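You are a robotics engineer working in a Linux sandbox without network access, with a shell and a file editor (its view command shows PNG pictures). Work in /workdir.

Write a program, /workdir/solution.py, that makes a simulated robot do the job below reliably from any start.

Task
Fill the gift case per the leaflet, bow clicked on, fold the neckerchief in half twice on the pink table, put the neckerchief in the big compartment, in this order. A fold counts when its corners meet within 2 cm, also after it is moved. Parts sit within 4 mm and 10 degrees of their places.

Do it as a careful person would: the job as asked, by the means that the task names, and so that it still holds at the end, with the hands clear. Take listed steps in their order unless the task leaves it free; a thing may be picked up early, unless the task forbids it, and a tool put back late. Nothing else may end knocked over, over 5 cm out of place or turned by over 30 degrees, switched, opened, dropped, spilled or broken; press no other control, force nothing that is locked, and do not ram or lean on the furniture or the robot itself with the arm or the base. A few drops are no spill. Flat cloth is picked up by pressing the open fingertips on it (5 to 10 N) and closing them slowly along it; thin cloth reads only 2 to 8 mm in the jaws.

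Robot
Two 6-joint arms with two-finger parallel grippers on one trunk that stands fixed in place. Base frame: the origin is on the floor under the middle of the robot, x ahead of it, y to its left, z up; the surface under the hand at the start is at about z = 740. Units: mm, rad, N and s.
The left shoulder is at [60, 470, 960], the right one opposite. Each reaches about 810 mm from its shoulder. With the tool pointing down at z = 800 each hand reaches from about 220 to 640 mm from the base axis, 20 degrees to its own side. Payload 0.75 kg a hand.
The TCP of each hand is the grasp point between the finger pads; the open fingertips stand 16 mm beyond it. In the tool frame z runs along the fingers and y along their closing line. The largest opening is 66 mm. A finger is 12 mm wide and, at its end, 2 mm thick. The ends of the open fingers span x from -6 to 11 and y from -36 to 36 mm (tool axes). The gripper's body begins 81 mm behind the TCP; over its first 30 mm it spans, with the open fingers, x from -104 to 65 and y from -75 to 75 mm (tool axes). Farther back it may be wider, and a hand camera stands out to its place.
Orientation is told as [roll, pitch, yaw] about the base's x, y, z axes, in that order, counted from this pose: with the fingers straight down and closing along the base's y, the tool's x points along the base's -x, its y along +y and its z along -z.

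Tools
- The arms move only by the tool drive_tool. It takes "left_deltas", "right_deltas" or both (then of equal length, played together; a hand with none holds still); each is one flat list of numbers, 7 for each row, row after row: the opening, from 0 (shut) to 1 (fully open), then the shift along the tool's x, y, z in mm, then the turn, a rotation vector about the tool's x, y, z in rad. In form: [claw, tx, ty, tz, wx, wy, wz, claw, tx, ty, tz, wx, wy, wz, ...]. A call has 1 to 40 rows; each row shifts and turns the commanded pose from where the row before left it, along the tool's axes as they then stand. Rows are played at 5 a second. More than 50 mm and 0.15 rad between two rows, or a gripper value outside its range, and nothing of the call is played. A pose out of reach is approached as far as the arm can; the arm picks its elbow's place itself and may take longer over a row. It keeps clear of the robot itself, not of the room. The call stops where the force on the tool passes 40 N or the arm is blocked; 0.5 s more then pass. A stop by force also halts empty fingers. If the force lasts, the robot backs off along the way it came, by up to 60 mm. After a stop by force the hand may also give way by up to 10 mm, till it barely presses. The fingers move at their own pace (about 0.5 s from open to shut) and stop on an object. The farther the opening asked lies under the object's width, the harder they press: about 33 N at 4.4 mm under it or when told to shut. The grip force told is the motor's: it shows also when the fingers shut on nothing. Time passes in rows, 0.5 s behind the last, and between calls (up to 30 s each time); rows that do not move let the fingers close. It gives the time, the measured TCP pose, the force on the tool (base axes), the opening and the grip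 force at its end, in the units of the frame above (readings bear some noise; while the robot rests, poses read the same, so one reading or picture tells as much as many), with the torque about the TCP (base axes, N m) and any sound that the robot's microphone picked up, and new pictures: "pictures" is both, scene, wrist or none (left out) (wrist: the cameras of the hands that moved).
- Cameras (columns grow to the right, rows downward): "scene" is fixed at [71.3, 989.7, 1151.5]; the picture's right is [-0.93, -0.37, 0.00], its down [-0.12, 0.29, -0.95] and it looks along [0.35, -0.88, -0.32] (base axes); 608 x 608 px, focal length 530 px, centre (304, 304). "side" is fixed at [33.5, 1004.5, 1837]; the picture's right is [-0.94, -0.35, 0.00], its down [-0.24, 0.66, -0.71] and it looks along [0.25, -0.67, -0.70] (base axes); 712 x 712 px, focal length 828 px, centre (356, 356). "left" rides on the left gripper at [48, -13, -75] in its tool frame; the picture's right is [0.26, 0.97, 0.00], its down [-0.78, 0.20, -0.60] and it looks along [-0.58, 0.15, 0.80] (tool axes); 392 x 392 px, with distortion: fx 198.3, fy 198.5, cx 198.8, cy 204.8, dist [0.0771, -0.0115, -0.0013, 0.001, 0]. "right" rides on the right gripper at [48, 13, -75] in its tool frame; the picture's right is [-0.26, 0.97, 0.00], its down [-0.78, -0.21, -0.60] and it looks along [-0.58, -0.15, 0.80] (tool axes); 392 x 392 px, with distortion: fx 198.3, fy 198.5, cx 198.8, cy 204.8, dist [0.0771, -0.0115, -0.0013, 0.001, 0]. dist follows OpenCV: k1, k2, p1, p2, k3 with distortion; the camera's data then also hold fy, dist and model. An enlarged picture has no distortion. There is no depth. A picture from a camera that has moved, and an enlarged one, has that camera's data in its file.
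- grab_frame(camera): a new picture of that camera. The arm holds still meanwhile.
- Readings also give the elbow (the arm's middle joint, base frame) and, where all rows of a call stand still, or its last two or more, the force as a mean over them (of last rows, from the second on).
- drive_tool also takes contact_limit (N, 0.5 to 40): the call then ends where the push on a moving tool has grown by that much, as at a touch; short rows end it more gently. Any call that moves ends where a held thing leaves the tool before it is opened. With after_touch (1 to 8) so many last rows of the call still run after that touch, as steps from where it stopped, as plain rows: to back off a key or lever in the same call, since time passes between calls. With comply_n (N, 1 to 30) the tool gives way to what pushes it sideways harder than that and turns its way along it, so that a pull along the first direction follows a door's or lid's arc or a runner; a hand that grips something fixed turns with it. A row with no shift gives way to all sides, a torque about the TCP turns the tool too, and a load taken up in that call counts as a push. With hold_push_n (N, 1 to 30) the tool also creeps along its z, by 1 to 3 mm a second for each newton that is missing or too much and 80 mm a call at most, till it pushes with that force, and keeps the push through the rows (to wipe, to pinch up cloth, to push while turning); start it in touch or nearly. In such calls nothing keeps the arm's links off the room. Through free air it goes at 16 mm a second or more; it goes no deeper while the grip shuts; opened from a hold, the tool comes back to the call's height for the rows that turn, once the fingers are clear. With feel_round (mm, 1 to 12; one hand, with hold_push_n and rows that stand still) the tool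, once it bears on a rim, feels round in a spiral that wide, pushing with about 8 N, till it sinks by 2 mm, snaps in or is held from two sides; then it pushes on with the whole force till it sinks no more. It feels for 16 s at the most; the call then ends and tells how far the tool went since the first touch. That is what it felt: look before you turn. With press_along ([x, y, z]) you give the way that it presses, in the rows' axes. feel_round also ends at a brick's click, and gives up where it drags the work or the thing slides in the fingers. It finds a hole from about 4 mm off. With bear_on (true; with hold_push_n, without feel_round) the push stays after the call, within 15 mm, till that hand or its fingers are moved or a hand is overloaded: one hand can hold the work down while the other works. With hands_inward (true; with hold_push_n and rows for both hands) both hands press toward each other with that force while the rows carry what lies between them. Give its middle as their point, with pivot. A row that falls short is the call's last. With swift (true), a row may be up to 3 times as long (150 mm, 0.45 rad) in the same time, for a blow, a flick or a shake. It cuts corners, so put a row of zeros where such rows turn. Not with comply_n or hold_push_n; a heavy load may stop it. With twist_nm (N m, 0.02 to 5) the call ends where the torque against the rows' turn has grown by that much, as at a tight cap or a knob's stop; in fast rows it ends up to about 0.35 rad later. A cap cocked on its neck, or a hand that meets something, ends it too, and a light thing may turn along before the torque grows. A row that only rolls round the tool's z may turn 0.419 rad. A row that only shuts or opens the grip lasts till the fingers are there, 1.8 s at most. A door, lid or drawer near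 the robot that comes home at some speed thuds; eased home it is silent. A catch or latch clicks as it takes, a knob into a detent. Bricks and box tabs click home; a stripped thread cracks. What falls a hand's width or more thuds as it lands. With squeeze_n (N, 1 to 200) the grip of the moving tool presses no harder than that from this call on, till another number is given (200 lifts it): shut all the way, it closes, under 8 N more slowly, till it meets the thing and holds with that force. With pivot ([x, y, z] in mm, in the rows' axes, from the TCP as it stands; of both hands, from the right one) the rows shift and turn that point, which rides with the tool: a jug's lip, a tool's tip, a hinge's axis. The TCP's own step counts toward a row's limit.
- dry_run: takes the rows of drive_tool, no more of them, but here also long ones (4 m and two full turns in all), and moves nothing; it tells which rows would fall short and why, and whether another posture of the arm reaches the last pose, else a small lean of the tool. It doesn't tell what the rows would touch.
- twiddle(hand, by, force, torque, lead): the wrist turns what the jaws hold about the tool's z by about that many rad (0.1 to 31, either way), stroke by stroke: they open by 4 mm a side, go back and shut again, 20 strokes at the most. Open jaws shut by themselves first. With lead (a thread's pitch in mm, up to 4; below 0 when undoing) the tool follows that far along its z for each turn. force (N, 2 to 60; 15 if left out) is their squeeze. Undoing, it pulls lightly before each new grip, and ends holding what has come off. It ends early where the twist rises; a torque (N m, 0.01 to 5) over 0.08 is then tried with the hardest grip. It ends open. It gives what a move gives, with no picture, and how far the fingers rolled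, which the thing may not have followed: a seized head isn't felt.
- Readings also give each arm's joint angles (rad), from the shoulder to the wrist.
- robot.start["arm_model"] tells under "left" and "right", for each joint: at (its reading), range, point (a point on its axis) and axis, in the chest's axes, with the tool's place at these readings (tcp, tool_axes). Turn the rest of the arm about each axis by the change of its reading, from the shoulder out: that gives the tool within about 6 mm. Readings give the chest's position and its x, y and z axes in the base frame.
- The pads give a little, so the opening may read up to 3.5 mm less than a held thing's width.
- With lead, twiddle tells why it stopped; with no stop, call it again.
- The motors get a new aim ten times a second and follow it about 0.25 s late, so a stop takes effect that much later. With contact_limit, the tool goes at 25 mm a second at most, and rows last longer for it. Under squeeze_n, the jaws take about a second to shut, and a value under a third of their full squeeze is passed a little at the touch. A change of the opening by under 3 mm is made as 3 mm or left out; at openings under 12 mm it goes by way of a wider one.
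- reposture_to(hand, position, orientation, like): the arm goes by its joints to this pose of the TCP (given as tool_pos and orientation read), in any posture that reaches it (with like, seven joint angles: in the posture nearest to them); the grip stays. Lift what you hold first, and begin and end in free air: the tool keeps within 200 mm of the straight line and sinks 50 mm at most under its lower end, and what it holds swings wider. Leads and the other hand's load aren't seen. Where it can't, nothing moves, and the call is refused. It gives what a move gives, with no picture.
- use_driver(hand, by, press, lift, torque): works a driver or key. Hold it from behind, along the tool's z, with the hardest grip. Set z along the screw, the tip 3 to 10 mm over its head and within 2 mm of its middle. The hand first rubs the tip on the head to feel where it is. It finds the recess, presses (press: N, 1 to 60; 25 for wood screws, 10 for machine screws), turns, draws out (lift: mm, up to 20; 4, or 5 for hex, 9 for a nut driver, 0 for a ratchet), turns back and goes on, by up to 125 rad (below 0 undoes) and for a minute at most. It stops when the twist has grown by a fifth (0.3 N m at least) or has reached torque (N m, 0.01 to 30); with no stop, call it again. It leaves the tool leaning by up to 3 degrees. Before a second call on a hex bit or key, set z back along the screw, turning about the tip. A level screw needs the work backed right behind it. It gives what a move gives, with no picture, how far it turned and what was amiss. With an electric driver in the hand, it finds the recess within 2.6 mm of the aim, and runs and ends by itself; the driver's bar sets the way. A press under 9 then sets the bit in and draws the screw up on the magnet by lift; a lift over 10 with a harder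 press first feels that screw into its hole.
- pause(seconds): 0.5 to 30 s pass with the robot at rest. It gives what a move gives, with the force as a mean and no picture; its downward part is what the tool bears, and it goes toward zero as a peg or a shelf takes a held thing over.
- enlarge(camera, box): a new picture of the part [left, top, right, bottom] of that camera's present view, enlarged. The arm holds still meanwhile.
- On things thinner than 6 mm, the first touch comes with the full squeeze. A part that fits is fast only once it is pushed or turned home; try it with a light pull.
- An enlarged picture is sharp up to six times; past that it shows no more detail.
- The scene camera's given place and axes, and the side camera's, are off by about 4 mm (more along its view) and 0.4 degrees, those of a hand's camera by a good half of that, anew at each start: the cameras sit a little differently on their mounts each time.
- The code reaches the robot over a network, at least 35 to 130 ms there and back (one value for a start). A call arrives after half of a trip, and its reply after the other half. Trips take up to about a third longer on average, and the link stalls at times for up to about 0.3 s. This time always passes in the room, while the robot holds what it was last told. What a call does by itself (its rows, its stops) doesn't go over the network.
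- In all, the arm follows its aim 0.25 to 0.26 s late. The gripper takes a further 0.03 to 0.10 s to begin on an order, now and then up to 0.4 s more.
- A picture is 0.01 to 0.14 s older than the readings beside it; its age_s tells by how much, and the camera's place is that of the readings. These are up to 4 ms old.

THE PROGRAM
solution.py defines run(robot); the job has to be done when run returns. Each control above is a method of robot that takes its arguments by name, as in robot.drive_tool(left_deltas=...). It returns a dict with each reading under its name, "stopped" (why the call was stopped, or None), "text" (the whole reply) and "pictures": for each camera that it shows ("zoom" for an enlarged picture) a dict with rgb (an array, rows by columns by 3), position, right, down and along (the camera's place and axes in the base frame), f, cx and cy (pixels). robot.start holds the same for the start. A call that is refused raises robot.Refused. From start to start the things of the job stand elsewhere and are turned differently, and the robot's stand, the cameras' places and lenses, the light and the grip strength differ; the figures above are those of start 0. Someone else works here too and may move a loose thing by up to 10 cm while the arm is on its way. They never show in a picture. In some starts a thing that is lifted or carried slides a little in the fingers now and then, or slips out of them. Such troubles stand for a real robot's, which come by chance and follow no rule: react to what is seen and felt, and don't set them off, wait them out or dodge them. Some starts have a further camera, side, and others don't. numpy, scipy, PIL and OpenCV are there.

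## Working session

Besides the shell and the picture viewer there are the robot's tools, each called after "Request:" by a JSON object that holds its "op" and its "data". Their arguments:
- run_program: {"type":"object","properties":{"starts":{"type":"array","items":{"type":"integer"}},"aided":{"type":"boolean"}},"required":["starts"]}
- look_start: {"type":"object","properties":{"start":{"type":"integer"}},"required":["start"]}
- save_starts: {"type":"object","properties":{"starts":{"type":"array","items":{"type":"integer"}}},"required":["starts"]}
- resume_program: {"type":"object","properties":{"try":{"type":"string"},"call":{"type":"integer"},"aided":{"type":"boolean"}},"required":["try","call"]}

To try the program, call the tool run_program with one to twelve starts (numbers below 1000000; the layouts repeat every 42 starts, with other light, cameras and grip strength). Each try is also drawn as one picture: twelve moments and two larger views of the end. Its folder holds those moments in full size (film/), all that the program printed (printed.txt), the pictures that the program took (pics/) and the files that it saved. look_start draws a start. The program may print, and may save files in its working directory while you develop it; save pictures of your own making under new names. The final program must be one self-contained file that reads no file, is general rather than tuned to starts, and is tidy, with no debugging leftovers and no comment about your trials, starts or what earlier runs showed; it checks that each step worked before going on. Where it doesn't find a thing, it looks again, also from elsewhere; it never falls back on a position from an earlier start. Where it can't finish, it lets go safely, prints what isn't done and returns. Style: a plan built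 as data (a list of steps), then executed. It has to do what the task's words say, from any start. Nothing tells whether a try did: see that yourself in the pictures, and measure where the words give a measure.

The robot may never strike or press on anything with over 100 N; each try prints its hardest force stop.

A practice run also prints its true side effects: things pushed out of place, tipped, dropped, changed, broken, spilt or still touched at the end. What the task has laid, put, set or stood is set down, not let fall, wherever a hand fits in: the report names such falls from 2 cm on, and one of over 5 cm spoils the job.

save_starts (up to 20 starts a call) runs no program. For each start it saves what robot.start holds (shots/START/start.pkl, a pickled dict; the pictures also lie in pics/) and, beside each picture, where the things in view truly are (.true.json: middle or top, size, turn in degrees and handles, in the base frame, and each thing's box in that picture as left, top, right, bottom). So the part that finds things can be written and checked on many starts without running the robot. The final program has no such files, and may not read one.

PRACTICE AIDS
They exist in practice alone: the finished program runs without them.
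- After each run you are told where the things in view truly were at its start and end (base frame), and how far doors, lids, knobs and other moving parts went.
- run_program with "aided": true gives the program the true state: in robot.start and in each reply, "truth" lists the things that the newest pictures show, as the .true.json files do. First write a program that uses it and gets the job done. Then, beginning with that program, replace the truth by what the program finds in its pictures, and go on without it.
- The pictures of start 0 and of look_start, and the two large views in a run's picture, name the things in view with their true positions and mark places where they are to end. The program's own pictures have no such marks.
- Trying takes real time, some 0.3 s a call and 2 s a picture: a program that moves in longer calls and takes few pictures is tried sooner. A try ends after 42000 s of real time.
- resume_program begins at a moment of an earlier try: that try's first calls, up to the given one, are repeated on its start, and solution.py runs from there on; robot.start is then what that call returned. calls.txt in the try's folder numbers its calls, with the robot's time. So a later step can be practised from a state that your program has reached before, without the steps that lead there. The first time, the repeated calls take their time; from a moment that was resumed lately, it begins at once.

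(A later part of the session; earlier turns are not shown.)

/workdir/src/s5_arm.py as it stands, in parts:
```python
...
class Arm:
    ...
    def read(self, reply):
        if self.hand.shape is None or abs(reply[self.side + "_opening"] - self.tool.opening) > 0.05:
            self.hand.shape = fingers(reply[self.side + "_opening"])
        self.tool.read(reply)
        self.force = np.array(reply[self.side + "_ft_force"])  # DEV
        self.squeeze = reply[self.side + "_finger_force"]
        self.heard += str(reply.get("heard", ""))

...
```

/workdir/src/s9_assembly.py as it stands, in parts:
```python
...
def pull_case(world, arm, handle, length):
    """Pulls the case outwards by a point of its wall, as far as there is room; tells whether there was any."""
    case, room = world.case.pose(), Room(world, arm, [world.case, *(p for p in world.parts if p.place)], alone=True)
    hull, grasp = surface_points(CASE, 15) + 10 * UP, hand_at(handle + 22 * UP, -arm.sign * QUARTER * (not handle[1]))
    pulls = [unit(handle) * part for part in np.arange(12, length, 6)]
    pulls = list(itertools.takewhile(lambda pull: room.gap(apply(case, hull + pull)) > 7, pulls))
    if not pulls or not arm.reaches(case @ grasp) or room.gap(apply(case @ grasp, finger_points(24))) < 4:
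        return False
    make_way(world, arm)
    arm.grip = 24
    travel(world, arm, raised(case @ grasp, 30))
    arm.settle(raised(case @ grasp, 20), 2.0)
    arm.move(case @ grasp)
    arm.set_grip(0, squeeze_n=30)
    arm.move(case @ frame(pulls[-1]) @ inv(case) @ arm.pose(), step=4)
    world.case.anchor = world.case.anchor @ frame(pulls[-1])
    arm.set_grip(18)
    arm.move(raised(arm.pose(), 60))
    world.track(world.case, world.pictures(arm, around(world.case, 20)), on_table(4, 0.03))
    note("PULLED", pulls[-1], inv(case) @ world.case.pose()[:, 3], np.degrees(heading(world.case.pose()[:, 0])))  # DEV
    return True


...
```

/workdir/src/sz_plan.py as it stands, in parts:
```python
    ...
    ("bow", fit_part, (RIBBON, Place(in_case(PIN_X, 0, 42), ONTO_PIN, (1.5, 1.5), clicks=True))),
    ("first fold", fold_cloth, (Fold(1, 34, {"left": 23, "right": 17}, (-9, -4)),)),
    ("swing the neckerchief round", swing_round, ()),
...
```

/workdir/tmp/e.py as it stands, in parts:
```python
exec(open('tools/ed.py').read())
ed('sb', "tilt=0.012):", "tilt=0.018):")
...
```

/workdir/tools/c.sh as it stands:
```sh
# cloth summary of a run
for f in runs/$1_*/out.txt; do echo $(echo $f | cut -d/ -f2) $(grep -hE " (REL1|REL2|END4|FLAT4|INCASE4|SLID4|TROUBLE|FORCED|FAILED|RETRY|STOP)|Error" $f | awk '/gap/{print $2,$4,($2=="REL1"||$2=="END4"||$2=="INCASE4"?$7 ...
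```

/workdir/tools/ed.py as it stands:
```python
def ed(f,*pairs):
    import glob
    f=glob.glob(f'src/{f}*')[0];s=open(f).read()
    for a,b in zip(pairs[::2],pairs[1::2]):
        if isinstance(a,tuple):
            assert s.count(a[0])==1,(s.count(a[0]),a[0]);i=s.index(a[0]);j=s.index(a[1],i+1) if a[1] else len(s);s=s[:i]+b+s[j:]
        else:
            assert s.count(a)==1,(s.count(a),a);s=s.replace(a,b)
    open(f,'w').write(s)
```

Request:
{"op": "run_program", "data": {"starts": [0,132,143,144,149,150], "aided": true}}

```text
start 0: the program ran to its end; ended at 918 s after 648 calls; force stops 0; side effects: none; picture: runs/150_start0/film.png
truly, at the start (base frame, mm): long divider middle [478.0, 289.0, 759.0], turned 167.0 degrees; short divider middle [285.0, 333.0, 765.0], turned -90.0 degrees; short divider middle [285.0, 297.0, 765.0], turned -90.0 degrees; short divider middle [285.0, 261.0, 765.0], turned -90.0 degrees; greeting card middle [285.0, 369.0, 767.0], turned 0.0 degrees; soap box middle [436.0, 408.0, 779.0], turned 125.0 degrees; rose water bottle middle [622.0, 142.0, 785.0], turned 11.0 degrees; amber oil bottle middle [340.0, 460.0, 785.0], turned 117.0 degrees; incense box middle [641.0, 432.0, 779.0], turned -112.0 degrees; red bow middle [688.0, 268.0, 752.0], turned 171.0 degrees; neckerchief middle [443.0, -317.0, 740.0], its own corners [[266.0, -155.0, 740.0], [281.0, -494.0, 740.0], [620.0, -479.0, 740.0], [605.0, -140.0, 740.0]], 100% lying open; pink table top [580.0, -70.0, 740.0], turned -90.0 degrees; big compartment top [447.0, 45.0, 746.0], turned -90.0 degrees; gift case middle [415.0, 45.0, 765.0], turned -90.0 degrees
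truly, at the end (base frame, mm): long divider middle [284.0, 19.0, 765.0], turned 92.0 degrees; short divider middle [256.0, -32.0, 765.0], turned -88.0 degrees; short divider middle [254.0, 18.0, 765.0], turned -88.0 degrees; short divider middle [253.0, 68.0, 765.0], turned -88.0 degrees; greeting card middle [502.0, -34.0, 799.0], turned 92.0 degrees; soap box middle [251.0, 92.0, 785.0], turned 92.0 degrees; rose water bottle middle [255.0, 42.0, 791.0], turned -49.0 degrees; amber oil bottle middle [256.0, -10.0, 791.0], turned 51.0 degrees; incense box middle [257.0, -58.0, 785.0], turned -178.0 degrees; red bow middle [501.0, 25.0, 788.0], turned 137.0 degrees; neckerchief middle [381.0, 14.0, 749.0], its own corners [[312.0, -53.0, 747.0], [308.0, -49.0, 748.0], [310.0, -52.0, 757.0], [314.0, -52.0, 746.0]], 21% lying open; pink table top [580.0, -70.0, 740.0], turned -90.0 degrees; big compartment top [394.0, 22.0, 746.0], turned -88.0 degrees; gift case middle [363.0, 21.0, 765.0], turned -88.0 degrees

start 132: the program ran to its end; ended at 913 s after 640 calls; force stops 0; side effects: none; picture: runs/150_start132/film.png
truly, at the start (base frame, mm): long divider middle [415.0, 202.0, 765.0], turned 0.0 degrees; short divider middle [285.0, 333.0, 765.0], turned -90.0 degrees; short divider middle [285.0, 297.0, 765.0], turned -90.0 degrees; short divider middle [285.0, 261.0, 765.0], turned -90.0 degrees; greeting card middle [285.0, 369.0, 767.0], turned 0.0 degrees; soap box middle [480.0, 416.0, 779.0], turned 10.0 degrees; rose water bottle middle [722.0, 339.0, 785.0], turned 175.0 degrees; amber oil bottle middle [609.0, 175.0, 785.0], turned -69.0 degrees; incense box middle [618.0, 265.0, 779.0], turned 105.0 degrees; red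 bow middle [475.0, 271.0, 752.0], turned -138.0 degrees; neckerchief middle [437.0, -290.0, 740.0], its own corners [[325.0, -77.0, 740.0], [224.0, -402.0, 740.0], [549.0, -503.0, 740.0], [650.0, -178.0, 740.0]], 100% lying open; pink table top [580.0, -70.0, 740.0], turned -90.0 degrees; big compartment top [447.0, 45.0, 746.0], turned -90.0 degrees; gift case middle [415.0, 45.0, 765.0], turned -90.0 degrees; gift case leaflet middle [770.0, -54.0, 873.0], turned -88.0 degrees
truly, at the end (base frame, mm): long divider middle [308.0, 64.0, 765.0], turned -90.0 degrees; short divider middle [279.0, 14.0, 765.0], turned -90.0 degrees; short divider middle [279.0, 64.0, 765.0], turned -89.0 degrees; short divider middle [279.0, 114.0, 765.0], turned -90.0 degrees; greeting card middle [526.0, 6.0, 799.0], turned 91.0 degrees; soap box middle [278.0, 139.0, 785.0], turned -90.0 degrees; rose water bottle middle [279.0, 89.0, 791.0], turned -153.0 degrees; amber oil bottle middle [281.0, 39.0, 791.0], turned -107.0 degrees; incense box middle [280.0, -11.0, 785.0], turned 1.0 degrees; red bow middle [526.0, 66.0, 788.0], turned -134.0 degrees; neckerchief middle [412.0, 69.0, 750.0], its own corners [[351.0, 4.0, 746.0], [367.0, -12.0, 749.0], [352.0, -9.0, 752.0], [352.0, 3.0, 746.0]], 20% lying open; pink table top [580.0, -70.0, 740.0], turned -90.0 degrees; big compartment top [419.0, 65.0, 746.0], turned -90.0 degrees; gift case middle [387.0, 65.0, 765.0], turned -90.0 degrees

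start 143: the program ran to its end; ended at 812 s after 589 calls; force stops 0; side effects: none; picture: runs/150_start143/film.png
truly, at the start (base frame, mm): long divider middle [415.0, 202.0, 765.0], turned 0.0 degrees; short divider middle [285.0, 333.0, 765.0], turned -90.0 degrees; short divider middle [285.0, 297.0, 765.0], turned -90.0 degrees; short divider middle [285.0, 261.0, 765.0], turned -90.0 degrees; greeting card middle [285.0, 369.0, 767.0], turned 0.0 degrees; soap box middle [437.0, 489.0, 779.0], turned 96.0 degrees; rose water bottle middle [450.0, 307.0, 785.0], turned -84.0 degrees; amber oil bottle middle [458.0, 409.0, 785.0], turned 64.0 degrees; incense box middle [650.0, 324.0, 779.0], turned 66.0 degrees; red bow middle [556.0, 283.0, 752.0], turned -3.0 degrees; neckerchief middle [465.0, -291.0, 740.0], its own corners [[280.0, -138.0, 740.0], [313.0, -476.0, 740.0], [651.0, -443.0, 740.0], [618.0, -106.0, 743.0]], 100% lying open; pink table top [580.0, -70.0, 740.0], turned -90.0 degrees; big compartment top [447.0, 45.0, 746.0], turned -90.0 degrees; gift case middle [415.0, 45.0, 765.0], turned -90.0 degrees
truly, at the end (base frame, mm): long divider middle [318.0, 60.0, 765.0], turned -89.0 degrees; short divider middle [289.0, 9.0, 765.0], turned -89.0 degrees; short divider middle [289.0, 59.0, 765.0], turned -89.0 degrees; short divider middle [288.0, 109.0, 765.0], turned -89.0 degrees; greeting card middle [536.0, 4.0, 799.0], turned 91.0 degrees; soap box middle [287.0, 134.0, 785.0], turned 1.0 degrees; rose water bottle middle [289.0, 85.0, 791.0], turned -128.0 degrees; amber oil bottle middle [289.0, 35.0, 791.0], turned -11.0 degrees; incense box middle [291.0, -16.0, 785.0], turned 0.0 degrees; red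 bow middle [535.0, 63.0, 788.0], turned -44.0 degrees; neckerchief middle [421.0, 58.0, 749.0], its own corners [[369.0, -17.0, 750.0], [367.0, -12.0, 752.0], [367.0, -20.0, 752.0], [362.0, -10.0, 746.0]], 20% lying open; pink table top [580.0, -70.0, 740.0], turned -90.0 degrees; big compartment top [428.0, 62.0, 746.0], turned -89.0 degrees; gift case middle [396.0, 61.0, 765.0], turned -89.0 degrees; gift case leaflet middle [695.0, -72.0, 873.0], turned -89.0 degrees

start 144: the program ran to its end; ended at 825 s after 577 calls; force stops 0; side effects: none; picture: runs/150_start144/film.png
truly, at the start (base frame, mm): long divider middle [415.0, 202.0, 765.0], turned 0.0 degrees; short divider middle [285.0, 333.0, 765.0], turned -90.0 degrees; short divider middle [285.0, 297.0, 765.0], turned -90.0 degrees; short divider middle [285.0, 261.0, 765.0], turned -90.0 degrees; greeting card middle [285.0, 369.0, 767.0], turned 0.0 degrees; soap box middle [613.0, 341.0, 779.0], turned -69.0 degrees; rose water bottle middle [410.0, 388.0, 785.0], turned 171.0 degrees; amber oil bottle middle [331.0, 481.0, 785.0], turned -145.0 degrees; incense box middle [415.0, 261.0, 779.0], turned -44.0 degrees; red bow middle [520.0, 366.0, 752.0], turned 172.0 degrees; neckerchief middle [404.0, -292.0, 740.0], its own corners [[263.0, -97.0, 740.0], [209.0, -433.0, 740.0], [545.0, -487.0, 740.0], [599.0, -151.0, 740.0]], 100% lying open; pink table top [580.0, -70.0, 740.0], turned -90.0 degrees; big compartment top [447.0, 45.0, 746.0], turned -90.0 degrees; gift case middle [415.0, 45.0, 765.0], turned -90.0 degrees; gift case leaflet middle [720.0, 29.0, 873.0], turned -92.0 degrees
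truly, at the end (base frame, mm): long divider middle [318.0, 62.0, 765.0], turned -90.0 degrees; short divider middle [289.0, 12.0, 765.0], turned -90.0 degrees; short divider middle [289.0, 62.0, 765.0], turned -90.0 degrees; short divider middle [288.0, 112.0, 765.0], turned -90.0 degrees; greeting card middle [535.0, 5.0, 799.0], turned 91.0 degrees; soap box middle [287.0, 138.0, 785.0], turned -180.0 degrees; rose water bottle middle [287.0, 88.0, 791.0], turned 113.0 degrees; amber oil bottle middle [289.0, 37.0, 791.0], turned 142.0 degrees; incense box middle [289.0, -14.0, 785.0], turned -90.0 degrees; red bow middle [535.0, 64.0, 788.0], turned 136.0 degrees; neckerchief middle [420.0, 58.0, 750.0], its own corners [[363.0, -20.0, 746.0], [372.0, -21.0, 751.0], [367.0, -22.0, 757.0], [376.0, -21.0, 746.0]], 20% lying open; big compartment top [428.0, 63.0, 746.0], turned -90.0 degrees; gift case middle [396.0, 63.0, 765.0], turned -90.0 degrees; gift case leaflet middle [720.0, 29.0, 873.0], turned -92.0 degrees

start 149: the program ran to its end; ended at 766 s after 568 calls; force stops 0; side effects: none; picture: runs/150_start149/film.png
truly, at the start (base frame, mm): long divider middle [415.0, 202.0, 765.0], turned 0.0 degrees; short divider middle [285.0, 333.0, 765.0], turned -90.0 degrees; short divider middle [285.0, 297.0, 765.0], turned -90.0 degrees; short divider middle [285.0, 261.0, 765.0], turned -90.0 degrees; greeting card middle [285.0, 369.0, 767.0], turned 0.0 degrees; soap box middle [519.0, 256.0, 779.0], turned 65.0 degrees; rose water bottle middle [562.0, 458.0, 785.0], turned 149.0 degrees; amber oil bottle middle [474.0, 414.0, 785.0], turned -39.0 degrees; incense box middle [657.0, 367.0, 779.0], turned -83.0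 degrees; red bow middle [612.0, 234.0, 752.0], turned -30.0 degrees; neckerchief middle [404.0, -264.0, 740.0], its own corners [[224.0, -104.0, 740.0], [244.0, -444.0, 740.0], [584.0, -424.0, 740.0], [564.0, -84.0, 740.0]], 100% lying open; pink table top [580.0, -70.0, 740.0], turned -90.0 degrees; big compartment top [447.0, 45.0, 746.0], turned -90.0 degrees; gift case middle [415.0, 45.0, 765.0], turned -90.0 degrees
truly, at the end (base frame, mm): long divider middle [316.0, 66.0, 765.0], turned -90.0 degrees; short divider middle [287.0, 17.0, 765.0], turned -90.0 degrees; short divider middle [287.0, 66.0, 765.0], turned -90.0 degrees; short divider middle [287.0, 116.0, 765.0], turned -90.0 degrees; greeting card middle [534.0, 7.0, 799.0], turned 90.0 degrees; soap box middle [288.0, 141.0, 785.0], turned 0.0 degrees; rose water bottle middle [287.0, 91.0, 791.0], turned 77.0 degrees; amber oil bottle middle [288.0, 40.0, 791.0], turned -97.0 degrees; incense box middle [289.0, -9.0, 785.0], turned -179.0 degrees; red bow middle [534.0, 67.0, 788.0], turned -45.0 degrees; neckerchief middle [419.0, 55.0, 749.0], its own corners [[348.0, -2.0, 746.0], [350.0, -15.0, 758.0], [355.0, -11.0, 754.0], [355.0, -6.0, 746.0]], 20% lying open; pink table top [580.0, -70.0, 740.0], turned -90.0 degrees; big compartment top [427.0, 66.0, 746.0], turned -90.0 degrees; gift case middle [395.0, 66.0, 765.0], turned -90.0 degrees

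start 150: the program ran to its end; ended at 782 s after 576 calls; force stops 0; side effects: none; picture: runs/150_start150/film.png
truly, at the start (base frame, mm): long divider middle [415.0, 202.0, 765.0], turned 0.0 degrees; short divider middle [285.0, 333.0, 765.0], turned -90.0 degrees; short divider middle [285.0, 297.0, 765.0], turned -90.0 degrees; short divider middle [285.0, 261.0, 765.0], turned -90.0 degrees; greeting card middle [285.0, 369.0, 767.0], turned 0.0 degrees; soap box middle [395.0, 351.0, 779.0], turned 15.0 degrees; rose water bottle middle [413.0, 474.0, 785.0], turned -83.0 degrees; amber oil bottle middle [534.0, 253.0, 785.0], turned -98.0 degrees; incense box middle [346.0, 426.0, 779.0], turned 64.0 degrees; red bow middle [621.0, 177.0, 752.0], turned -45.0 degrees; neckerchief middle [447.0, -300.0, 740.0], its own corners [[230.0, -196.0, 740.0], [343.0, -517.0, 740.0], [664.0, -404.0, 740.0], [551.0, -83.0, 740.0]], 100% lying open; pink table top [580.0, -70.0, 740.0], turned -90.0 degrees; big compartment top [447.0, 45.0, 746.0], turned -90.0 degrees; gift case middle [415.0, 45.0, 765.0], turned -90.0 degrees
truly, at the end (base frame, mm): long divider middle [317.0, 64.0, 765.0], turned -89.0 degrees; short divider middle [288.0, 14.0, 765.0], turned -90.0 degrees; short divider middle [288.0, 63.0, 765.0], turned -89.0 degrees; short divider middle [287.0, 114.0, 765.0], turned -90.0 degrees; greeting card middle [535.0, 7.0, 799.0], turned 91.0 degrees; soap box middle [287.0, 139.0, 785.0], turned -90.0 degrees; rose water bottle middle [288.0, 88.0, 791.0], turned -159.0 degrees; amber oil bottle middle [289.0, 36.0, 791.0], turned -146.0 degrees; incense box middle [287.0, -11.0, 785.0], turned -1.0 degrees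; red bow middle [534.0, 66.0, 788.0], turned -44.0 degrees; neckerchief middle [426.0, 64.0, 749.0], its own corners [[378.0, -13.0, 747.0], [373.0, -15.0, 753.0], [376.0, -11.0, 753.0], [374.0, -14.0, 747.0]], 20% lying open; pink table top [580.0, -70.0, 740.0], turned -90.0 degrees; big compartment top [427.0, 65.0, 746.0], turned -89.0 degrees; gift case middle [396.0, 65.0, 765.0], turned -89.0 degrees
```

```bash
cd /workdir; sh tools/c.sh 150; grep PULLED runs/150*/out.txt | cut -c6-
```

```text
150_start0 REL1 8 [[-1,-3,6],[2,6,5]] REL2 14 END4 8 [[3,1,2],[0,-2,3],[0,-2,8]] FLAT4 12 INCASE4 12 [[1,-2,1],[-3,-6,2],[0,-4,11]] 0.21
150_start132 STOP ['stopped in row 8 (left hand): the held thing left th; TROUBLE the arm was stopped; REL1 9 [[-2,-6,7],[1,4,0]] REL2 19 END4 18 [[-3,0,1],[7,15,2],[2,0,7]] FLAT4 17 INCASE4 23 [[-1,-1,0],[15,15,3],[12,0,6]] 0.20
150_start143 RETRY long divider; REL1 9 [[-2,-3,8],[-1,4,7]] REL2 21 END4 15 [[8,12,5],[2,5,1],[8,3,4]] FLAT4 16 INCASE4 13 [[7,7,4],[2,5,6],[10,5,6]] 0.20
150_start144 TROUBLE it has been moved; REL1 15 [[9,-8,9],[1,6,4]] REL2 23 END4 13 [[-6,-11,0],[-6,-3,3],[-4,-7,4]] FLAT4 13 INCASE4 14 [[-1,-13,0],[0,-4,5],[1,-9,11]] 0.20
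150_start149 REL1 11 [[4,-8,6],[2,7,3]] REL2 19 END4 18 [[-4,-5,0],[8,0,12],[0,2,8]] FLAT4 17 INCASE4 18 [[-4,-7,0],[9,-5,12],[5,0,8]] 0.20
150_start150 REL1 7 [[-5,-4,3],[2,6,4]] REL2 15 END4 12 [[-1,9,3],[-2,-1,0],[-8,1,7]] FLAT4 12 INCASE4 8 [[-1,4,0],[1,-1,6],[-3,2,6]] 0.20
150_start0/out.txt:85 PULLED [  0. -30.   0.] [ -3.  -24.9   0.    1. ] -0.16
150_start0/out.txt:105 PULLED [-30.   0.   0.] [-26.6   5.3   0.    1. ] 0.66
150_start0/out.txt:123 PULLED [  0. -12.   0.] [-1.  -7.7  0.   1. ] 0.73
150_start0/out.txt:144 PULLED [-30.   0.   0.] [-18.8   1.2   0.    1. ] 1.13
150_start0/out.txt:157 PULLED [-18.   0.   0.] [-5.1  1.6  0.   1. ] 1.31
150_start0/out.txt:169 PULLED [-12.   0.   0.] [ 2.9 -0.   0.   1. ] 1.30
150_start132/out.txt:79 PULLED [-22.   20.4   0. ] [-20.6  20.2   0.    1. ] 0.31
150_start132/out.txt:92 PULLED [-12.   0.   0.] [-4.  1.  0.  1.] 0.25
150_start132/out.txt:102 PULLED [-12.   0.   0.] [-1.5  0.2  0.   1. ] 0.21
150_start132/out.txt:113 PULLED [-12.   0.   0.] [-2.   0.4  0.   1. ] 0.11
150_start143/out.txt:76 PULLED [-22.   20.4   0. ] [-20.   19.1   0.    1. ] -0.03
150_start144/out.txt:78 PULLED [-22.   20.4   0. ] [-19.3  19.9   0.    1. ] 0.16
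150_start149/out.txt:71 PULLED [-22.   20.4   0. ] [-20.   21.6   0.    1. ] -0.11
150_start150/out.txt:74 PULLED [-22.   20.4   0. ] [-18.7  21.6   0.    1. ] -0.06
```

```bash
cd /workdir && python3 - <<'EOF'
exec(open('tools/ed.py').read())
ed('s9','np.arange(12, length, 6)','np.arange(18, length, 6)')
EOF
cat > tools/c1.py <<'EOF'
import re,glob,sys,json,numpy as np
rows=[]
for d in sorted(glob.glob('runs/*')):
    n=int(d[5:8])
    if n<int(sys.argv[1]): continue
    try: t=open(d+'/out.txt').read()
    except: continue
    if 'END4' not in t or 'REL1' not in t: continue
    g=lambda tag:(re.findall(tag+r' (?:gap \d+ )?(?:xy \d+ )?(\[\[\S+\]\])',t) or [''])[-1]
    a=np.array(json.loads(g('END4')))
    op=re.findall(r"TEST \['r', 'l'\] \[\(([\d.]+)",t)
    rows.append((a[1,1]-a[2,1],d[5:].replace('_start','/'),*[g(k).replace('],[',' ').replace('[[','[').replace(']]',']') for k in ('REL1','CORNER right','UPl2','UPr2','LAND2','END4')],op[-1] if op else '',t.count('left th')))
for r in sorted(rows): print(*r)
EOF
python3 tools/c1.py 109
```

```text
-4 116/17 [-7,-3,1 2,6,3] [3,-4,4 -3,-2,0] [-10,-26,6 -15,-25,1] [-1,-21,16 -4,-23,10] [2,8,0 -12,2,23 -15,2,23] [2,11,0 3,0,4 3,4,6] 1.8 0
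-4 116/25 [-2,-10,12 3,7,5] [4,-4,5 -3,-2,0] [-14,-28,10 -20,-25,8] [1,-28,25 -4,-27,18] [-5,1,11 -6,-3,29 -12,0,27] [-7,-8,0 6,-6,1 3,-2,2] 1.8 0
-3 116/1 [-10,-10,17 0,4,4] [2,-3,4 -2,-4,0] [-9,-28,5 -14,-26,1] [0,-21,15 -2,-23,10] [-2,12,17 -12,1,21 -17,0,17] [3,17,5 1,-2,2 -2,1,7] 1.8 0
-2 116/18 [-6,-3,3 3,7,0] [2,-4,0 -5,-1,0] [-5,-28,15 -8,-26,12] [-8,-26,18 -4,-22,17] [3,7,3 -10,2,28 -14,-3,26] [3,7,3 10,2,3 15,4,2] 1.7 0
-2 128/89 [-5,-4,3 4,8,6] [3,-4,4 -3,0,0] [-5,-25,14 -12,-27,3] [0,-24,18 -1,-22,14] [-3,6,5 -12,-3,20 -17,-1,24] [-4,7,2 -6,-6,0 -4,-4,4] 1.8 0
-2 137/98 [8,-6,11 4,6,9] [1,-1,10 -4,2,0] [-7,-29,9 -13,-23,3] [-2,-22,16 -3,-21,10] [-3,-9,8 -16,-8,17 -18,-5,15] [-6,-11,3 -4,-10,4 -9,-8,10] 1.7 0
-2 137/99 [-4,-3,1 2,6,5] [1,-2,5 -5,0,0] [-10,-26,5 -16,-24,-1] [-2,-22,18 -3,-22,11] [-1,1,1 -12,1,21 -19,1,18] [-1,2,1 -4,-4,4 -14,-2,9] 1.7 0
-2 150/149 [4,-8,6 2,7,3] [2,-3,3 -3,-1,0] [-17,-22,-1 -19,-18,-1] [-4,-19,0 -1,-14,0] [-3,-4,3 -26,1,13 -22,5,12] [-4,-5,0 8,0,12 0,2,8] 1.9 0
-2 150/150 [-5,-4,3 2,6,4] [1,-1,4 -5,0,0] [-9,-26,6 -14,-24,4] [-1,-17,18 -2,-21,12] [-1,7,3 -16,2,22 -19,0,20] [-1,9,3 -2,-1,0 -8,1,7] 1.9 0
-1 109/2 [12,-10,0 9,7,0] [1,0,0 -5,8,0] [-9,-26,6 -3,-12,2] [-11,-11,1 -3,-11,3] [-5,-10,3 -30,1,14 -22,1,13] [-5,-11,0 -6,0,10 -14,1,5] 1.8 0
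-1 125/96 [-1,-1,7 9,8,4] [4,-1,5 -4,6,0] [-9,-25,6 -11,-16,4] [-3,-20,16 -2,-17,5] [4,1,5 -8,8,26 -16,7,16] [3,0,3 10,5,4 0,6,11] 1.8 0
0 116/6 [5,-10,8 2,6,1] [0,-4,1 -4,-2,0] [-10,-27,5 -15,-24,2] [-2,-24,19 -2,-23,17] [-6,-6,9 -10,-8,24 -10,-6,25] [-6,-8,1 1,-10,2 -6,-10,4] 1.7 0
0 137/105 [-8,-5,1 -6,6,6] [1,2,6 -4,-3,0] [-9,-17,10 -15,-23,-1] [4,-18,15 -2,-24,13] [3,10,0 -9,5,15 -14,-1,21] [3,12,0 -2,-2,0 -9,-2,8] 1.8 0
0 146/34 [-10,-3,2 2,11,9] [4,-2,9 -5,-1,0] [-3,-27,15 -11,-24,10] [0,-26,17 -2,-21,17] [4,11,1 -17,0,24 -15,8,25] [3,13,0 2,2,1 -3,2,4] 1.7 0
0 150/0 [-1,-3,6 2,6,5] [2,-1,4 -4,0,0] [-7,-26,11 -16,-26,1] [-4,-23,16 -4,-24,15] [3,3,6 -9,0,21 -12,-4,23] [3,1,2 0,-2,3 0,-2,8] 1.8 0
1 128/110 [-48,-1,12 3,7,6] [3,-2,7 -4,-1,0] [-8,-26,11 -14,-25,5] [-3,-25,16 -4,-23,9] [-4,38,14 -12,1,22 -22,-2,20] [-3,46,7 -8,-5,0 -14,-6,6] 1.8 0
2 125/92 [-2,-4,1 1,6,8] [1,-1,8 -5,1,0] [-9,-26,12 -13,-25,5] [-7,-21,15 -6,-22,8] [-1,2,1 -13,1,19 -21,-1,15] [0,2,1 -6,0,2 -12,-2,7] 1.9 0
2 128/103 [-4,-2,3 0,9,10] [5,-1,10 -4,-2,0] [-1,-27,13 -11,-27,7] [-6,-26,16 -4,-24,14] [-2,-2,3 -11,-1,24 -22,-4,23] [-2,-3,1 3,-1,1 -3,-3,3] 1.6 1
2 137/114 [-10,-3,6 -3,8,4] [4,-1,4 -3,-3,0] [-4,-19,16 -8,-23,12] [0,-21,17 -1,-22,16] [-1,10,6 -13,3,23 -14,1,24] [0,11,2 4,3,0 4,1,9] 1.8 0
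2 137/88 [-1,-3,1 2,7,2] [2,-2,2 -3,0,0] [-8,-24,11 -14,-22,-1] [-1,-18,17 -2,-22,10] [0,1,1 -14,4,21 -16,-1,21] [0,1,0 -2,1,1 -9,-1,5] 1.7 0
2 150/143 [-2,-3,8 -1,4,7] [-1,0,6 -5,-2,0] [-11,-25,10 -15,-27,4] [-3,-20,17 -6,-23,12] [6,15,11 -12,5,24 -16,1,23] [8,12,5 2,5,1 8,3,4] 1.7 0
3 149/1 [8,-8,0 3,7,3] [3,-4,3 -3,-2,0] [-7,-29,5 -14,-27,4] [-3,-22,18 -4,-23,17] [-4,-5,0 -20,-6,25 -22,-9,26] [-1,-4,0 -9,-9,1 -14,-12,3] 1.8 0
4 128/97 [-5,-3,7 0,9,5] [3,-3,5 -6,-3,0] [-8,-26,9 -11,-26,11] [-6,-23,17 -6,-24,16] [2,6,5 -12,4,26 -17,-3,24] [3,5,0 4,2,5 0,-2,6] 1.8 0
4 149/0 [0,-5,9 5,4,3] [3,-2,3 -2,2,0] [-9,-21,15 -12,-20,-1] [-4,-15,20 -2,-19,2] [-3,-2,7 -2,12,21 -13,9,8] [-1,-3,0 6,13,0 -6,9,2] 1.7 0
4 150/144 [9,-8,9 1,6,4] [0,-3,4 -5,-2,0] [-10,-27,8 -14,-26,8] [-5,-23,17 -7,-25,14] [-4,-6,10 -15,-3,22 -16,-10,20] [-6,-11,0 -6,-3,3 -4,-7,4] 1.9 0
7 109/9 [-6,-2,2 -2,6,1] [0,-3,2 -5,-5,0] [-12,-24,0 -16,-28,-1] [-12,-17,10 -12,-23,11] [2,6,2 -11,5,20 -20,-1,24] [2,6,0 0,4,4 -1,-3,5] 1.9 0
7 116/63 [4,-9,7 3,2,4] [3,-2,4 0,-1,0] [-14,-25,12 -15,-24,8] [-5,-18,24 -2,-23,11] [-4,-5,5 -12,1,29 -19,-7,19] [-3,-4,0 5,0,5 -5,-7,3] 1.9 0
7 128/104 [-4,-6,8 -10,5,1] [1,8,1 -4,-2,0] [-15,-17,11 -18,-26,13] [-3,-16,28 -4,-26,21] [-2,2,6 -8,6,31 -16,-1,24] [-2,3,4 7,8,1 -4,1,3] 1.9 0
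7 147/76 [1,-9,1 4,1,3] [-1,-3,3 0,1,0] [-12,-27,0 -9,-25,0] [-14,-13,7 -5,-22,-2] [2,8,0 -29,5,11 -30,6,6] [3,7,0 12,17,11 7,10,9] 1.6 2
8 125/100 [0,-7,7 3,2,0] [0,-3,0 -3,0,0] [-11,-28,7 -14,-25,6] [-1,-19,18 -4,-22,13] [-2,-1,7 -12,5,25 -17,-2,21] [0,1,1 -1,7,4 -1,-1,5] 1.8 0
8 125/97 [-49,-4,1 -23,3,5] [-1,18,5 -1,-5,0] [-11,-6,0 -9,-24,-1] [-3,-15,13 -16,-26,-28] [-8,51,1 -22,5,14 -39,2,2] [-10,50,1 -6,10,4 -23,2,4] 1.8 0
8 128/106 [0,-4,8 0,5,2] [-1,-2,2 -5,-1,0] [-8,-28,8 -13,-26,8] [-5,-25,16 -6,-25,15] [1,-1,6 -8,-4,23 -15,-7,25] [2,6,4 3,1,7 -9,-7,8] 1.7 0
11 125/86 [-2,-10,12 5,3,5] [1,-2,5 -2,2,0] [-11,-18,14 -10,-21,4] [-1,-5,17 -1,-19,5] [-4,1,8 -13,16,23 -21,4,15] [-1,0,1 4,13,2 -10,2,3] 1.8 0
12 109/25 [0,-8,10 0,4,7] [-3,10,15 9,5,3] [-9,-19,22 2,-24,7] [-2,-15,30 -2,-22,10] [2,4,7 1,8,34 -14,-1,20] [2,3,1 19,9,1 0,-3,3] 1.9 0
15 150/132 [-2,-6,7 1,4,0] [0,-3,0 -4,-2,0] [-6,-19,17 -15,-25,-1] [-1,-7,22 -5,-25,12] [-3,2,6 -8,15,29 -16,-3,24] [-3,0,1 7,15,2 2,0,7] 1.7 1
```

```bash
cd /workdir && cat > tools/c2.py <<'EOF'
import re,glob,sys,json,numpy as np
rows=[]
for d in sorted(glob.glob('runs/*')):
    n=int(d[5:8])
    if n<int(sys.argv[1]): continue
    try: t=open(d+'/out.txt').read()
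    except: continue
    if 'END4' not in t or 'REL1' not in t: continue
    g=lambda tag:np.array(json.loads((re.findall(tag+r' (?:gap \d+ )?(?:xy \d+ )?(\[\[\S+\]\])',t) or ['[]'])[-1]))
    a,r=g('END4'),g('REL1')
    if abs(r).max()>20 or abs(a).max()>30: continue
    rows.append([*r[0],*r[1],*a.ravel(),*(a[1]-a[2])])
R=np.array(rows,float); print(len(R)); np.set_printoptions(precision=1,suppress=True,linewidth=200)
print('mean',R.mean(0)); print('sd',R.std(0))
for lo,hi in ((-9,3),(4,5),(6,6),(7,7),(8,20)):
    S=R[(R[:,4]>=lo)&(R[:,4]<=hi)]; print(lo,hi,len(S),'mean',S[:,9:].mean(0),'sd',S[:,9:].std(0))
np.set_printoptions(precision=2)
X=np.c_[R[:,:6],np.ones(len(R))]; B=np.linalg.lstsq(X,R[:,6:15],rcond=None)[0]; print(B); print((R[:,6:15]-X@B).std(0))
EOF
python3 tools/c2.py 100
```

```text
43
mean [-0.8 -5.7  5.6  1.5  5.9  4.2 -0.8  0.8  1.2  2.7  1.4  3.  -3.1 -1.4  5.8  5.8  2.8 -2.8]
sd [5.4 2.7 4.1 3.5 2.  3.2 3.3 7.1 1.5 5.9 6.7 2.8 6.1 4.8 2.6 5.4 4.8 3. ]
-9 3 4 mean [ 5.   9.2  5.5 -2.2  1.   5.   7.2  8.2  0.5] sd [4.6 6.4 3.4 6.2 6.1 2.4 5.3 1.6 1.5]
4 5 10 mean [ 4.7  5.   2.  -3.2 -0.8  4.9  7.9  5.8 -2.9] sd [5.6 7.6 1.8 5.4 5.2 2.  6.3 5.4 1.3]
6 6 13 mean [-0.5 -2.8  3.  -4.6 -2.7  7.5  4.2 -0.1 -4.5] sd [4.3 4.6 1.7 5.4 4.3 2.4 4.6 2.9 2.7]
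7 7 9 mean [ 3.1  0.2  3.9 -2.8 -2.   4.8  5.9  2.2 -0.9] sd [7.1 4.8 3.9 8.7 4.6 2.3 4.8 4.7 3.3]
8 20 7 mean [ 4.1  1.3  1.9 -0.9 -0.4  5.9  5.   1.7 -4. ] sd [5.4 3.5 1.8 2.5 3.3 2.8 4.6 2.9 2.7]
[[-0.15 -1.06 -0.05 -0.22 -0.49  0.06 -0.34 -0.6  -0.06]
 [ 0.68  0.11  0.1  -0.13  0.07 -0.16  0.25 -0.06  0.01]
 [-0.01 -0.17  0.15  0.22 -0.31 -0.17  0.14 -0.19 -0.09]
 [-0.03 -0.06  0.01  0.2   0.23  0.21  0.11  0.58  0.14]
 [-0.63 -0.73 -0.02 -0.12 -1.73 -0.27 -0.03 -0.69 -0.14]
 [ 0.02  0.08 -0.03 -0.24 -0.15 -0.01 -0.46 -0.07  0.17]
 [ 6.7   5.61  1.14  1.99 13.66  4.34 -0.73  2.35  6.19]]
[2.41 3.8  1.32 5.65 5.55 2.43 5.67 3.55 2.54]
```

```bash
cd /workdir && python3 - <<'EOF'
exec(open('tools/ed.py').read())
ed('sz','(-9, -4)','(-9, -1)')
EOF
grep -n "Fold(" src/sz_plan.py; grep -n "arange(18" src/s9_assembly.py; ls runs | tail -3; sh tools/b.sh < tmp/full.py
```

```text
29:    ("first fold", fold_cloth, (Fold(1, 34, {"left": 23, "right": 17}, (-9, -1)),)),
31:    ("second fold", fold_cloth, (Fold(2, 38, {"left": 21, "right": 26}, (-28, -8)),)),
335:    pulls = [unit(handle) * part for part in np.arange(18, length, 6)]
150_start144
150_start149
150_start150
```

Request:
{"op": "run_program", "data": {"starts": [132,153,154,155,157,35], "aided": true}}

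```text
start 132: the program ran to its end; ended at 850 s after 581 calls; force stops 0; side effects: none; picture: runs/151_start132/film.png
truly, at the start (base frame, mm): long divider middle [415.0, 202.0, 765.0], turned 0.0 degrees; short divider middle [285.0, 333.0, 765.0], turned -90.0 degrees; short divider middle [285.0, 297.0, 765.0], turned -90.0 degrees; short divider middle [285.0, 261.0, 765.0], turned -90.0 degrees; greeting card middle [285.0, 369.0, 767.0], turned 0.0 degrees; soap box middle [480.0, 416.0, 779.0], turned 10.0 degrees; rose water bottle middle [722.0, 339.0, 785.0], turned 175.0 degrees; amber oil bottle middle [609.0, 175.0, 785.0], turned -69.0 degrees; incense box middle [618.0, 265.0, 779.0], turned 105.0 degrees; red bow middle [475.0, 271.0, 752.0], turned -138.0 degrees; neckerchief middle [437.0, -290.0, 740.0], its own corners [[325.0, -77.0, 740.0], [224.0, -402.0, 740.0], [549.0, -503.0, 740.0], [650.0, -178.0, 740.0]], 100% lying open; pink table top [580.0, -70.0, 740.0], turned -90.0 degrees; big compartment top [447.0, 45.0, 746.0], turned -90.0 degrees; gift case middle [415.0, 45.0, 765.0], turned -90.0 degrees; gift case leaflet middle [770.0, -54.0, 873.0], turned -88.0 degrees
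truly, at the end (base frame, mm): long divider middle [308.0, 64.0, 765.0], turned -89.0 degrees; short divider middle [279.0, 13.0, 765.0], turned -89.0 degrees; short divider middle [278.0, 63.0, 765.0], turned -89.0 degrees; short divider middle [278.0, 113.0, 765.0], turned -89.0 degrees; greeting card middle [526.0, 7.0, 799.0], turned 91.0 degrees; soap box middle [278.0, 139.0, 785.0], turned -89.0 degrees; rose water bottle middle [279.0, 87.0, 791.0], turned -159.0 degrees; amber oil bottle middle [279.0, 37.0, 791.0], turned -107.0 degrees; incense box middle [280.0, -12.0, 785.0], turned 1.0 degrees; red bow middle [525.0, 67.0, 788.0], turned -134.0 degrees; neckerchief middle [415.0, 65.0, 749.0], its own corners [[353.0, -5.0, 750.0], [357.0, 1.0, 748.0], [351.0, -6.0, 751.0], [353.0, -6.0, 746.0]], 20% lying open; pink table top [580.0, -70.0, 740.0], turned -90.0 degrees; big compartment top [418.0, 66.0, 746.0], turned -89.0 degrees; gift case middle [387.0, 65.0, 765.0], turned -89.0 degrees

start 153: the program ran to its end; ended at 545 s after 445 calls; force stops 0; side effects: none; picture: runs/151_start153/film.png
truly, at the start (base frame, mm): long divider middle [415.0, 202.0, 765.0], turned 0.0 degrees; short divider middle [285.0, 333.0, 765.0], turned -90.0 degrees; short divider middle [285.0, 297.0, 765.0], turned -90.0 degrees; short divider middle [285.0, 261.0, 765.0], turned -90.0 degrees; greeting card middle [285.0, 369.0, 767.0], turned 0.0 degrees; soap box middle [454.0, 328.0, 779.0], turned -74.0 degrees; rose water bottle middle [389.0, 292.0, 785.0], turned -16.0 degrees; amber oil bottle middle [651.0, 403.0, 785.0], turned -20.0 degrees; incense box middle [608.0, 265.0, 779.0], turned -156.0 degrees; red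 bow middle [619.0, 174.0, 752.0], turned -64.0 degrees; neckerchief middle [431.0, -319.0, 740.0], its own corners [[225.0, -195.0, 740.0], [307.0, -525.0, 740.0], [637.0, -443.0, 740.0], [555.0, -113.0, 740.0]], 100% lying open; pink table top [580.0, -70.0, 740.0], turned -90.0 degrees; big compartment top [447.0, 45.0, 746.0], turned -90.0 degrees; gift case middle [415.0, 45.0, 765.0], turned -90.0 degrees
truly, at the end (base frame, mm): long divider middle [321.0, 63.0, 765.0], turned -90.0 degrees; short divider middle [291.0, 13.0, 765.0], turned -90.0 degrees; short divider middle [291.0, 63.0, 765.0], turned -90.0 degrees; short divider middle [292.0, 113.0, 765.0], turned -91.0 degrees; greeting card middle [538.0, 1.0, 799.0], turned 90.0 degrees; soap box middle [293.0, 137.0, 785.0], turned 179.0 degrees; rose water bottle middle [291.0, 89.0, 791.0], turned -64.0 degrees; amber oil bottle middle [291.0, 38.0, 791.0], turned -78.0 degrees; incense box middle [292.0, -12.0, 785.0], turned 89.0 degrees; red bow middle [538.0, 62.0, 788.0], turned -90.0 degrees; neckerchief middle [371.0, -264.0, 743.0], its own corners [[329.0, -102.0, 770.0], [361.0, -424.0, 744.0], [513.0, -418.0, 740.0], [460.0, -82.0, 740.0]], 60% lying open; pink table top [580.0, -70.0, 740.0], turned -90.0 degrees; big compartment top [431.0, 62.0, 746.0], turned -90.0 degrees; gift case middle [400.0, 62.0, 765.0], turned -90.0 degrees

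start 154: the program ran to its end; ended at 823 s after 595 calls; force stops 0; side effects: none; picture: runs/151_start154/film.png
truly, at the start (base frame, mm): long divider middle [415.0, 202.0, 765.0], turned 0.0 degrees; short divider middle [285.0, 333.0, 765.0], turned -90.0 degrees; short divider middle [285.0, 297.0, 765.0], turned -90.0 degrees; short divider middle [285.0, 261.0, 765.0], turned -90.0 degrees; greeting card middle [285.0, 369.0, 767.0], turned 0.0 degrees; soap box middle [498.0, 358.0, 779.0], turned 133.0 degrees; rose water bottle middle [355.0, 447.0, 785.0], turned 45.0 degrees; amber oil bottle middle [263.0, 189.0, 785.0], turned 81.0 degrees; incense box middle [514.0, 268.0, 779.0], turned -155.0 degrees; red bow middle [559.0, 201.0, 752.0], turned -16.0 degrees; neckerchief middle [431.0, -297.0, 740.0], its own corners [[245.0, -145.0, 740.0], [279.0, -483.0, 740.0], [617.0, -449.0, 740.0], [583.0, -111.0, 740.0]], 100% lying open; pink table top [580.0, -70.0, 740.0], turned -90.0 degrees; big compartment top [447.0, 45.0, 746.0], turned -90.0 degrees; gift case middle [415.0, 45.0, 765.0], turned -90.0 degrees
truly, at the end (base frame, mm): long divider middle [317.0, 45.0, 765.0], turned -89.0 degrees; short divider middle [288.0, -5.0, 765.0], turned -89.0 degrees; short divider middle [288.0, 44.0, 765.0], turned -89.0 degrees; short divider middle [287.0, 95.0, 765.0], turned -90.0 degrees; greeting card middle [536.0, -10.0, 799.0], turned 90.0 degrees; soap box middle [286.0, 120.0, 785.0], turned 91.0 degrees; rose water bottle middle [288.0, 69.0, 791.0], turned -29.0 degrees; amber oil bottle middle [287.0, 18.0, 791.0], turned 65.0 degrees; incense box middle [289.0, -31.0, 785.0], turned 179.0 degrees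; red bow middle [535.0, 49.0, 788.0], turned -44.0 degrees; neckerchief middle [412.0, 44.0, 751.0], its own corners [[346.0, -18.0, 747.0], [356.0, -25.0, 746.0], [356.0, -25.0, 758.0], [347.0, -14.0, 746.0]], 18% lying open; pink table top [580.0, -70.0, 740.0], turned -90.0 degrees; big compartment top [428.0, 47.0, 746.0], turned -89.0 degrees; gift case middle [396.0, 47.0, 765.0], turned -89.0 degrees; gift case leaflet middle [771.0, 8.0, 873.0], turned -106.0 degrees

start 155: the program ran to its end; ended at 931 s after 656 calls; force stops 0; side effects: none; picture: runs/151_start155/film.png
truly, at the start (base frame, mm): long divider middle [415.0, 202.0, 765.0], turned 0.0 degrees; short divider middle [285.0, 333.0, 765.0], turned -90.0 degrees; short divider middle [285.0, 297.0, 765.0], turned -90.0 degrees; short divider middle [285.0, 261.0, 765.0], turned -90.0 degrees; greeting card middle [285.0, 369.0, 767.0], turned 0.0 degrees; soap box middle [407.0, 363.0, 779.0], turned 115.0 degrees; rose water bottle middle [611.0, 378.0, 785.0], turned 28.0 degrees; amber oil bottle middle [523.0, 457.0, 785.0], turned -127.0 degrees; incense box middle [437.0, 453.0, 779.0], turned 72.0 degrees; red bow middle [458.0, 249.0, 752.0], turned 161.0 degrees; neckerchief middle [398.0, -297.0, 740.0], its own corners [[257.0, -102.0, 740.0], [203.0, -438.0, 740.0], [539.0, -492.0, 740.0], [593.0, -156.0, 740.0]], 100% lying open; pink table top [580.0, -70.0, 740.0], turned -90.0 degrees; big compartment top [447.0, 45.0, 746.0], turned -90.0 degrees; gift case middle [415.0, 45.0, 765.0], turned -90.0 degrees
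truly, at the end (base frame, mm): long divider middle [318.0, 57.0, 765.0], turned -88.0 degrees; short divider middle [290.0, 6.0, 765.0], turned -88.0 degrees; short divider middle [289.0, 56.0, 765.0], turned -88.0 degrees; short divider middle [288.0, 106.0, 765.0], turned -88.0 degrees; greeting card middle [537.0, 3.0, 799.0], turned 92.0 degrees; soap box middle [288.0, 129.0, 785.0], turned 1.0 degrees; rose water bottle middle [289.0, 81.0, 791.0], turned -58.0 degrees; amber oil bottle middle [289.0, 31.0, 791.0], turned -176.0 degrees; incense box middle [291.0, -20.0, 785.0], turned 2.0 degrees; red bow middle [535.0, 63.0, 788.0], turned -178.0 degrees; neckerchief middle [425.0, 54.0, 750.0], its own corners [[358.0, -9.0, 746.0], [368.0, -29.0, 747.0], [365.0, -19.0, 748.0], [368.0, -14.0, 746.0]], 21% lying open; pink table top [580.0, -70.0, 740.0], turned -90.0 degrees; big compartment top [428.0, 60.0, 746.0], turned -88.0 degrees; gift case middle [397.0, 59.0, 765.0], turned -88.0 degrees

start 157: the program ran to its end; ended at 823 s after 575 calls; force stops 0; side effects: none; picture: runs/151_start157/film.png
truly, at the start (base frame, mm): long divider middle [415.0, 202.0, 765.0], turned 0.0 degrees; short divider middle [285.0, 333.0, 765.0], turned -90.0 degrees; short divider middle [285.0, 297.0, 765.0], turned -90.0 degrees; short divider middle [285.0, 261.0, 765.0], turned -90.0 degrees; greeting card middle [285.0, 369.0, 767.0], turned 0.0 degrees; soap box middle [540.0, 255.0, 779.0], turned -88.0 degrees; rose water bottle middle [550.0, 489.0, 785.0], turned 38.0 degrees; amber oil bottle middle [482.0, 460.0, 785.0], turned -100.0 degrees; incense box middle [351.0, 372.0, 779.0], turned 171.0 degrees; red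 bow middle [566.0, 334.0, 752.0], turned 6.0 degrees; neckerchief middle [441.0, -331.0, 740.0], its own corners [[337.0, -114.0, 740.0], [224.0, -435.0, 740.0], [545.0, -548.0, 740.0], [658.0, -227.0, 740.0]], 100% lying open; pink table top [580.0, -70.0, 740.0], turned -90.0 degrees; big compartment top [447.0, 45.0, 746.0], turned -90.0 degrees; gift case middle [415.0, 45.0, 765.0], turned -90.0 degrees
truly, at the end (base frame, mm): long divider middle [316.0, 64.0, 765.0], turned -89.0 degrees; short divider middle [287.0, 14.0, 765.0], turned -89.0 degrees; short divider middle [287.0, 64.0, 765.0], turned -88.0 degrees; short divider middle [287.0, 113.0, 765.0], turned -89.0 degrees; greeting card middle [534.0, 7.0, 799.0], turned 91.0 degrees; soap box middle [285.0, 139.0, 785.0], turned 180.0 degrees; rose water bottle middle [287.0, 88.0, 791.0], turned -47.0 degrees; amber oil bottle middle [287.0, 37.0, 791.0], turned -175.0 degrees; incense box middle [288.0, -12.0, 785.0], turned 91.0 degrees; red bow middle [533.0, 67.0, 788.0], turned -44.0 degrees; neckerchief middle [416.0, 61.0, 750.0], its own corners [[362.0, -12.0, 747.0], [369.0, -9.0, 748.0], [358.0, -5.0, 750.0], [359.0, -7.0, 746.0]], 19% lying open; big compartment top [426.0, 65.0, 746.0], turned -89.0 degrees; gift case middle [395.0, 65.0, 765.0], turned -89.0 degrees; gift case leaflet middle [755.0, 51.0, 873.0], turned -94.0 degrees

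start 35: the program ran to its end; ended at 881 s after 601 calls; force stops 0; side effects: none; picture: runs/151_start35/film.png
truly, at the start (base frame, mm): long divider middle [415.0, 202.0, 765.0], turned 0.0 degrees; short divider middle [285.0, 333.0, 765.0], turned -90.0 degrees; short divider middle [285.0, 297.0, 765.0], turned -90.0 degrees; short divider middle [285.0, 261.0, 765.0], turned -90.0 degrees; greeting card middle [285.0, 369.0, 767.0], turned 0.0 degrees; soap box middle [616.0, 88.0, 779.0], turned 129.0 degrees; rose water bottle middle [582.0, 495.0, 785.0], turned 110.0 degrees; amber oil bottle middle [565.0, 291.0, 785.0], turned 89.0 degrees; incense box middle [530.0, 380.0, 779.0], turned -36.0 degrees; red bow middle [468.0, 444.0, 752.0], turned 173.0 degrees; neckerchief middle [443.0, -321.0, 740.0], its own corners [[227.0, -215.0, 740.0], [337.0, -537.0, 740.0], [659.0, -427.0, 740.0], [549.0, -105.0, 740.0]], 100% lying open; pink table top [580.0, -70.0, 740.0], turned -90.0 degrees; big compartment top [447.0, 45.0, 746.0], turned -90.0 degrees; gift case middle [415.0, 45.0, 765.0], turned -90.0 degrees
truly, at the end (base frame, mm): long divider middle [319.0, 60.0, 765.0], turned -89.0 degrees; short divider middle [291.0, 9.0, 765.0], turned -89.0 degrees; short divider middle [290.0, 59.0, 765.0], turned -88.0 degrees; short divider middle [289.0, 109.0, 765.0], turned -89.0 degrees; greeting card middle [537.0, 5.0, 799.0], turned 91.0 degrees; soap box middle [288.0, 136.0, 785.0], turned -89.0 degrees; rose water bottle middle [290.0, 83.0, 791.0], turned 37.0 degrees; amber oil bottle middle [290.0, 34.0, 791.0], turned 32.0 degrees; incense box middle [292.0, -17.0, 785.0], turned -89.0 degrees;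 red bow middle [536.0, 64.0, 788.0], turned 136.0 degrees; neckerchief middle [431.0, 62.0, 750.0], its own corners [[375.0, -10.0, 748.0], [376.0, -15.0, 748.0], [381.0, -15.0, 747.0], [375.0, -12.0, 746.0]], 20% lying open; pink table top [580.0, -70.0, 740.0], turned -90.0 degrees; big compartment top [429.0, 62.0, 746.0], turned -89.0 degrees; gift case middle [398.0, 62.0, 765.0], turned -89.0 degrees
```

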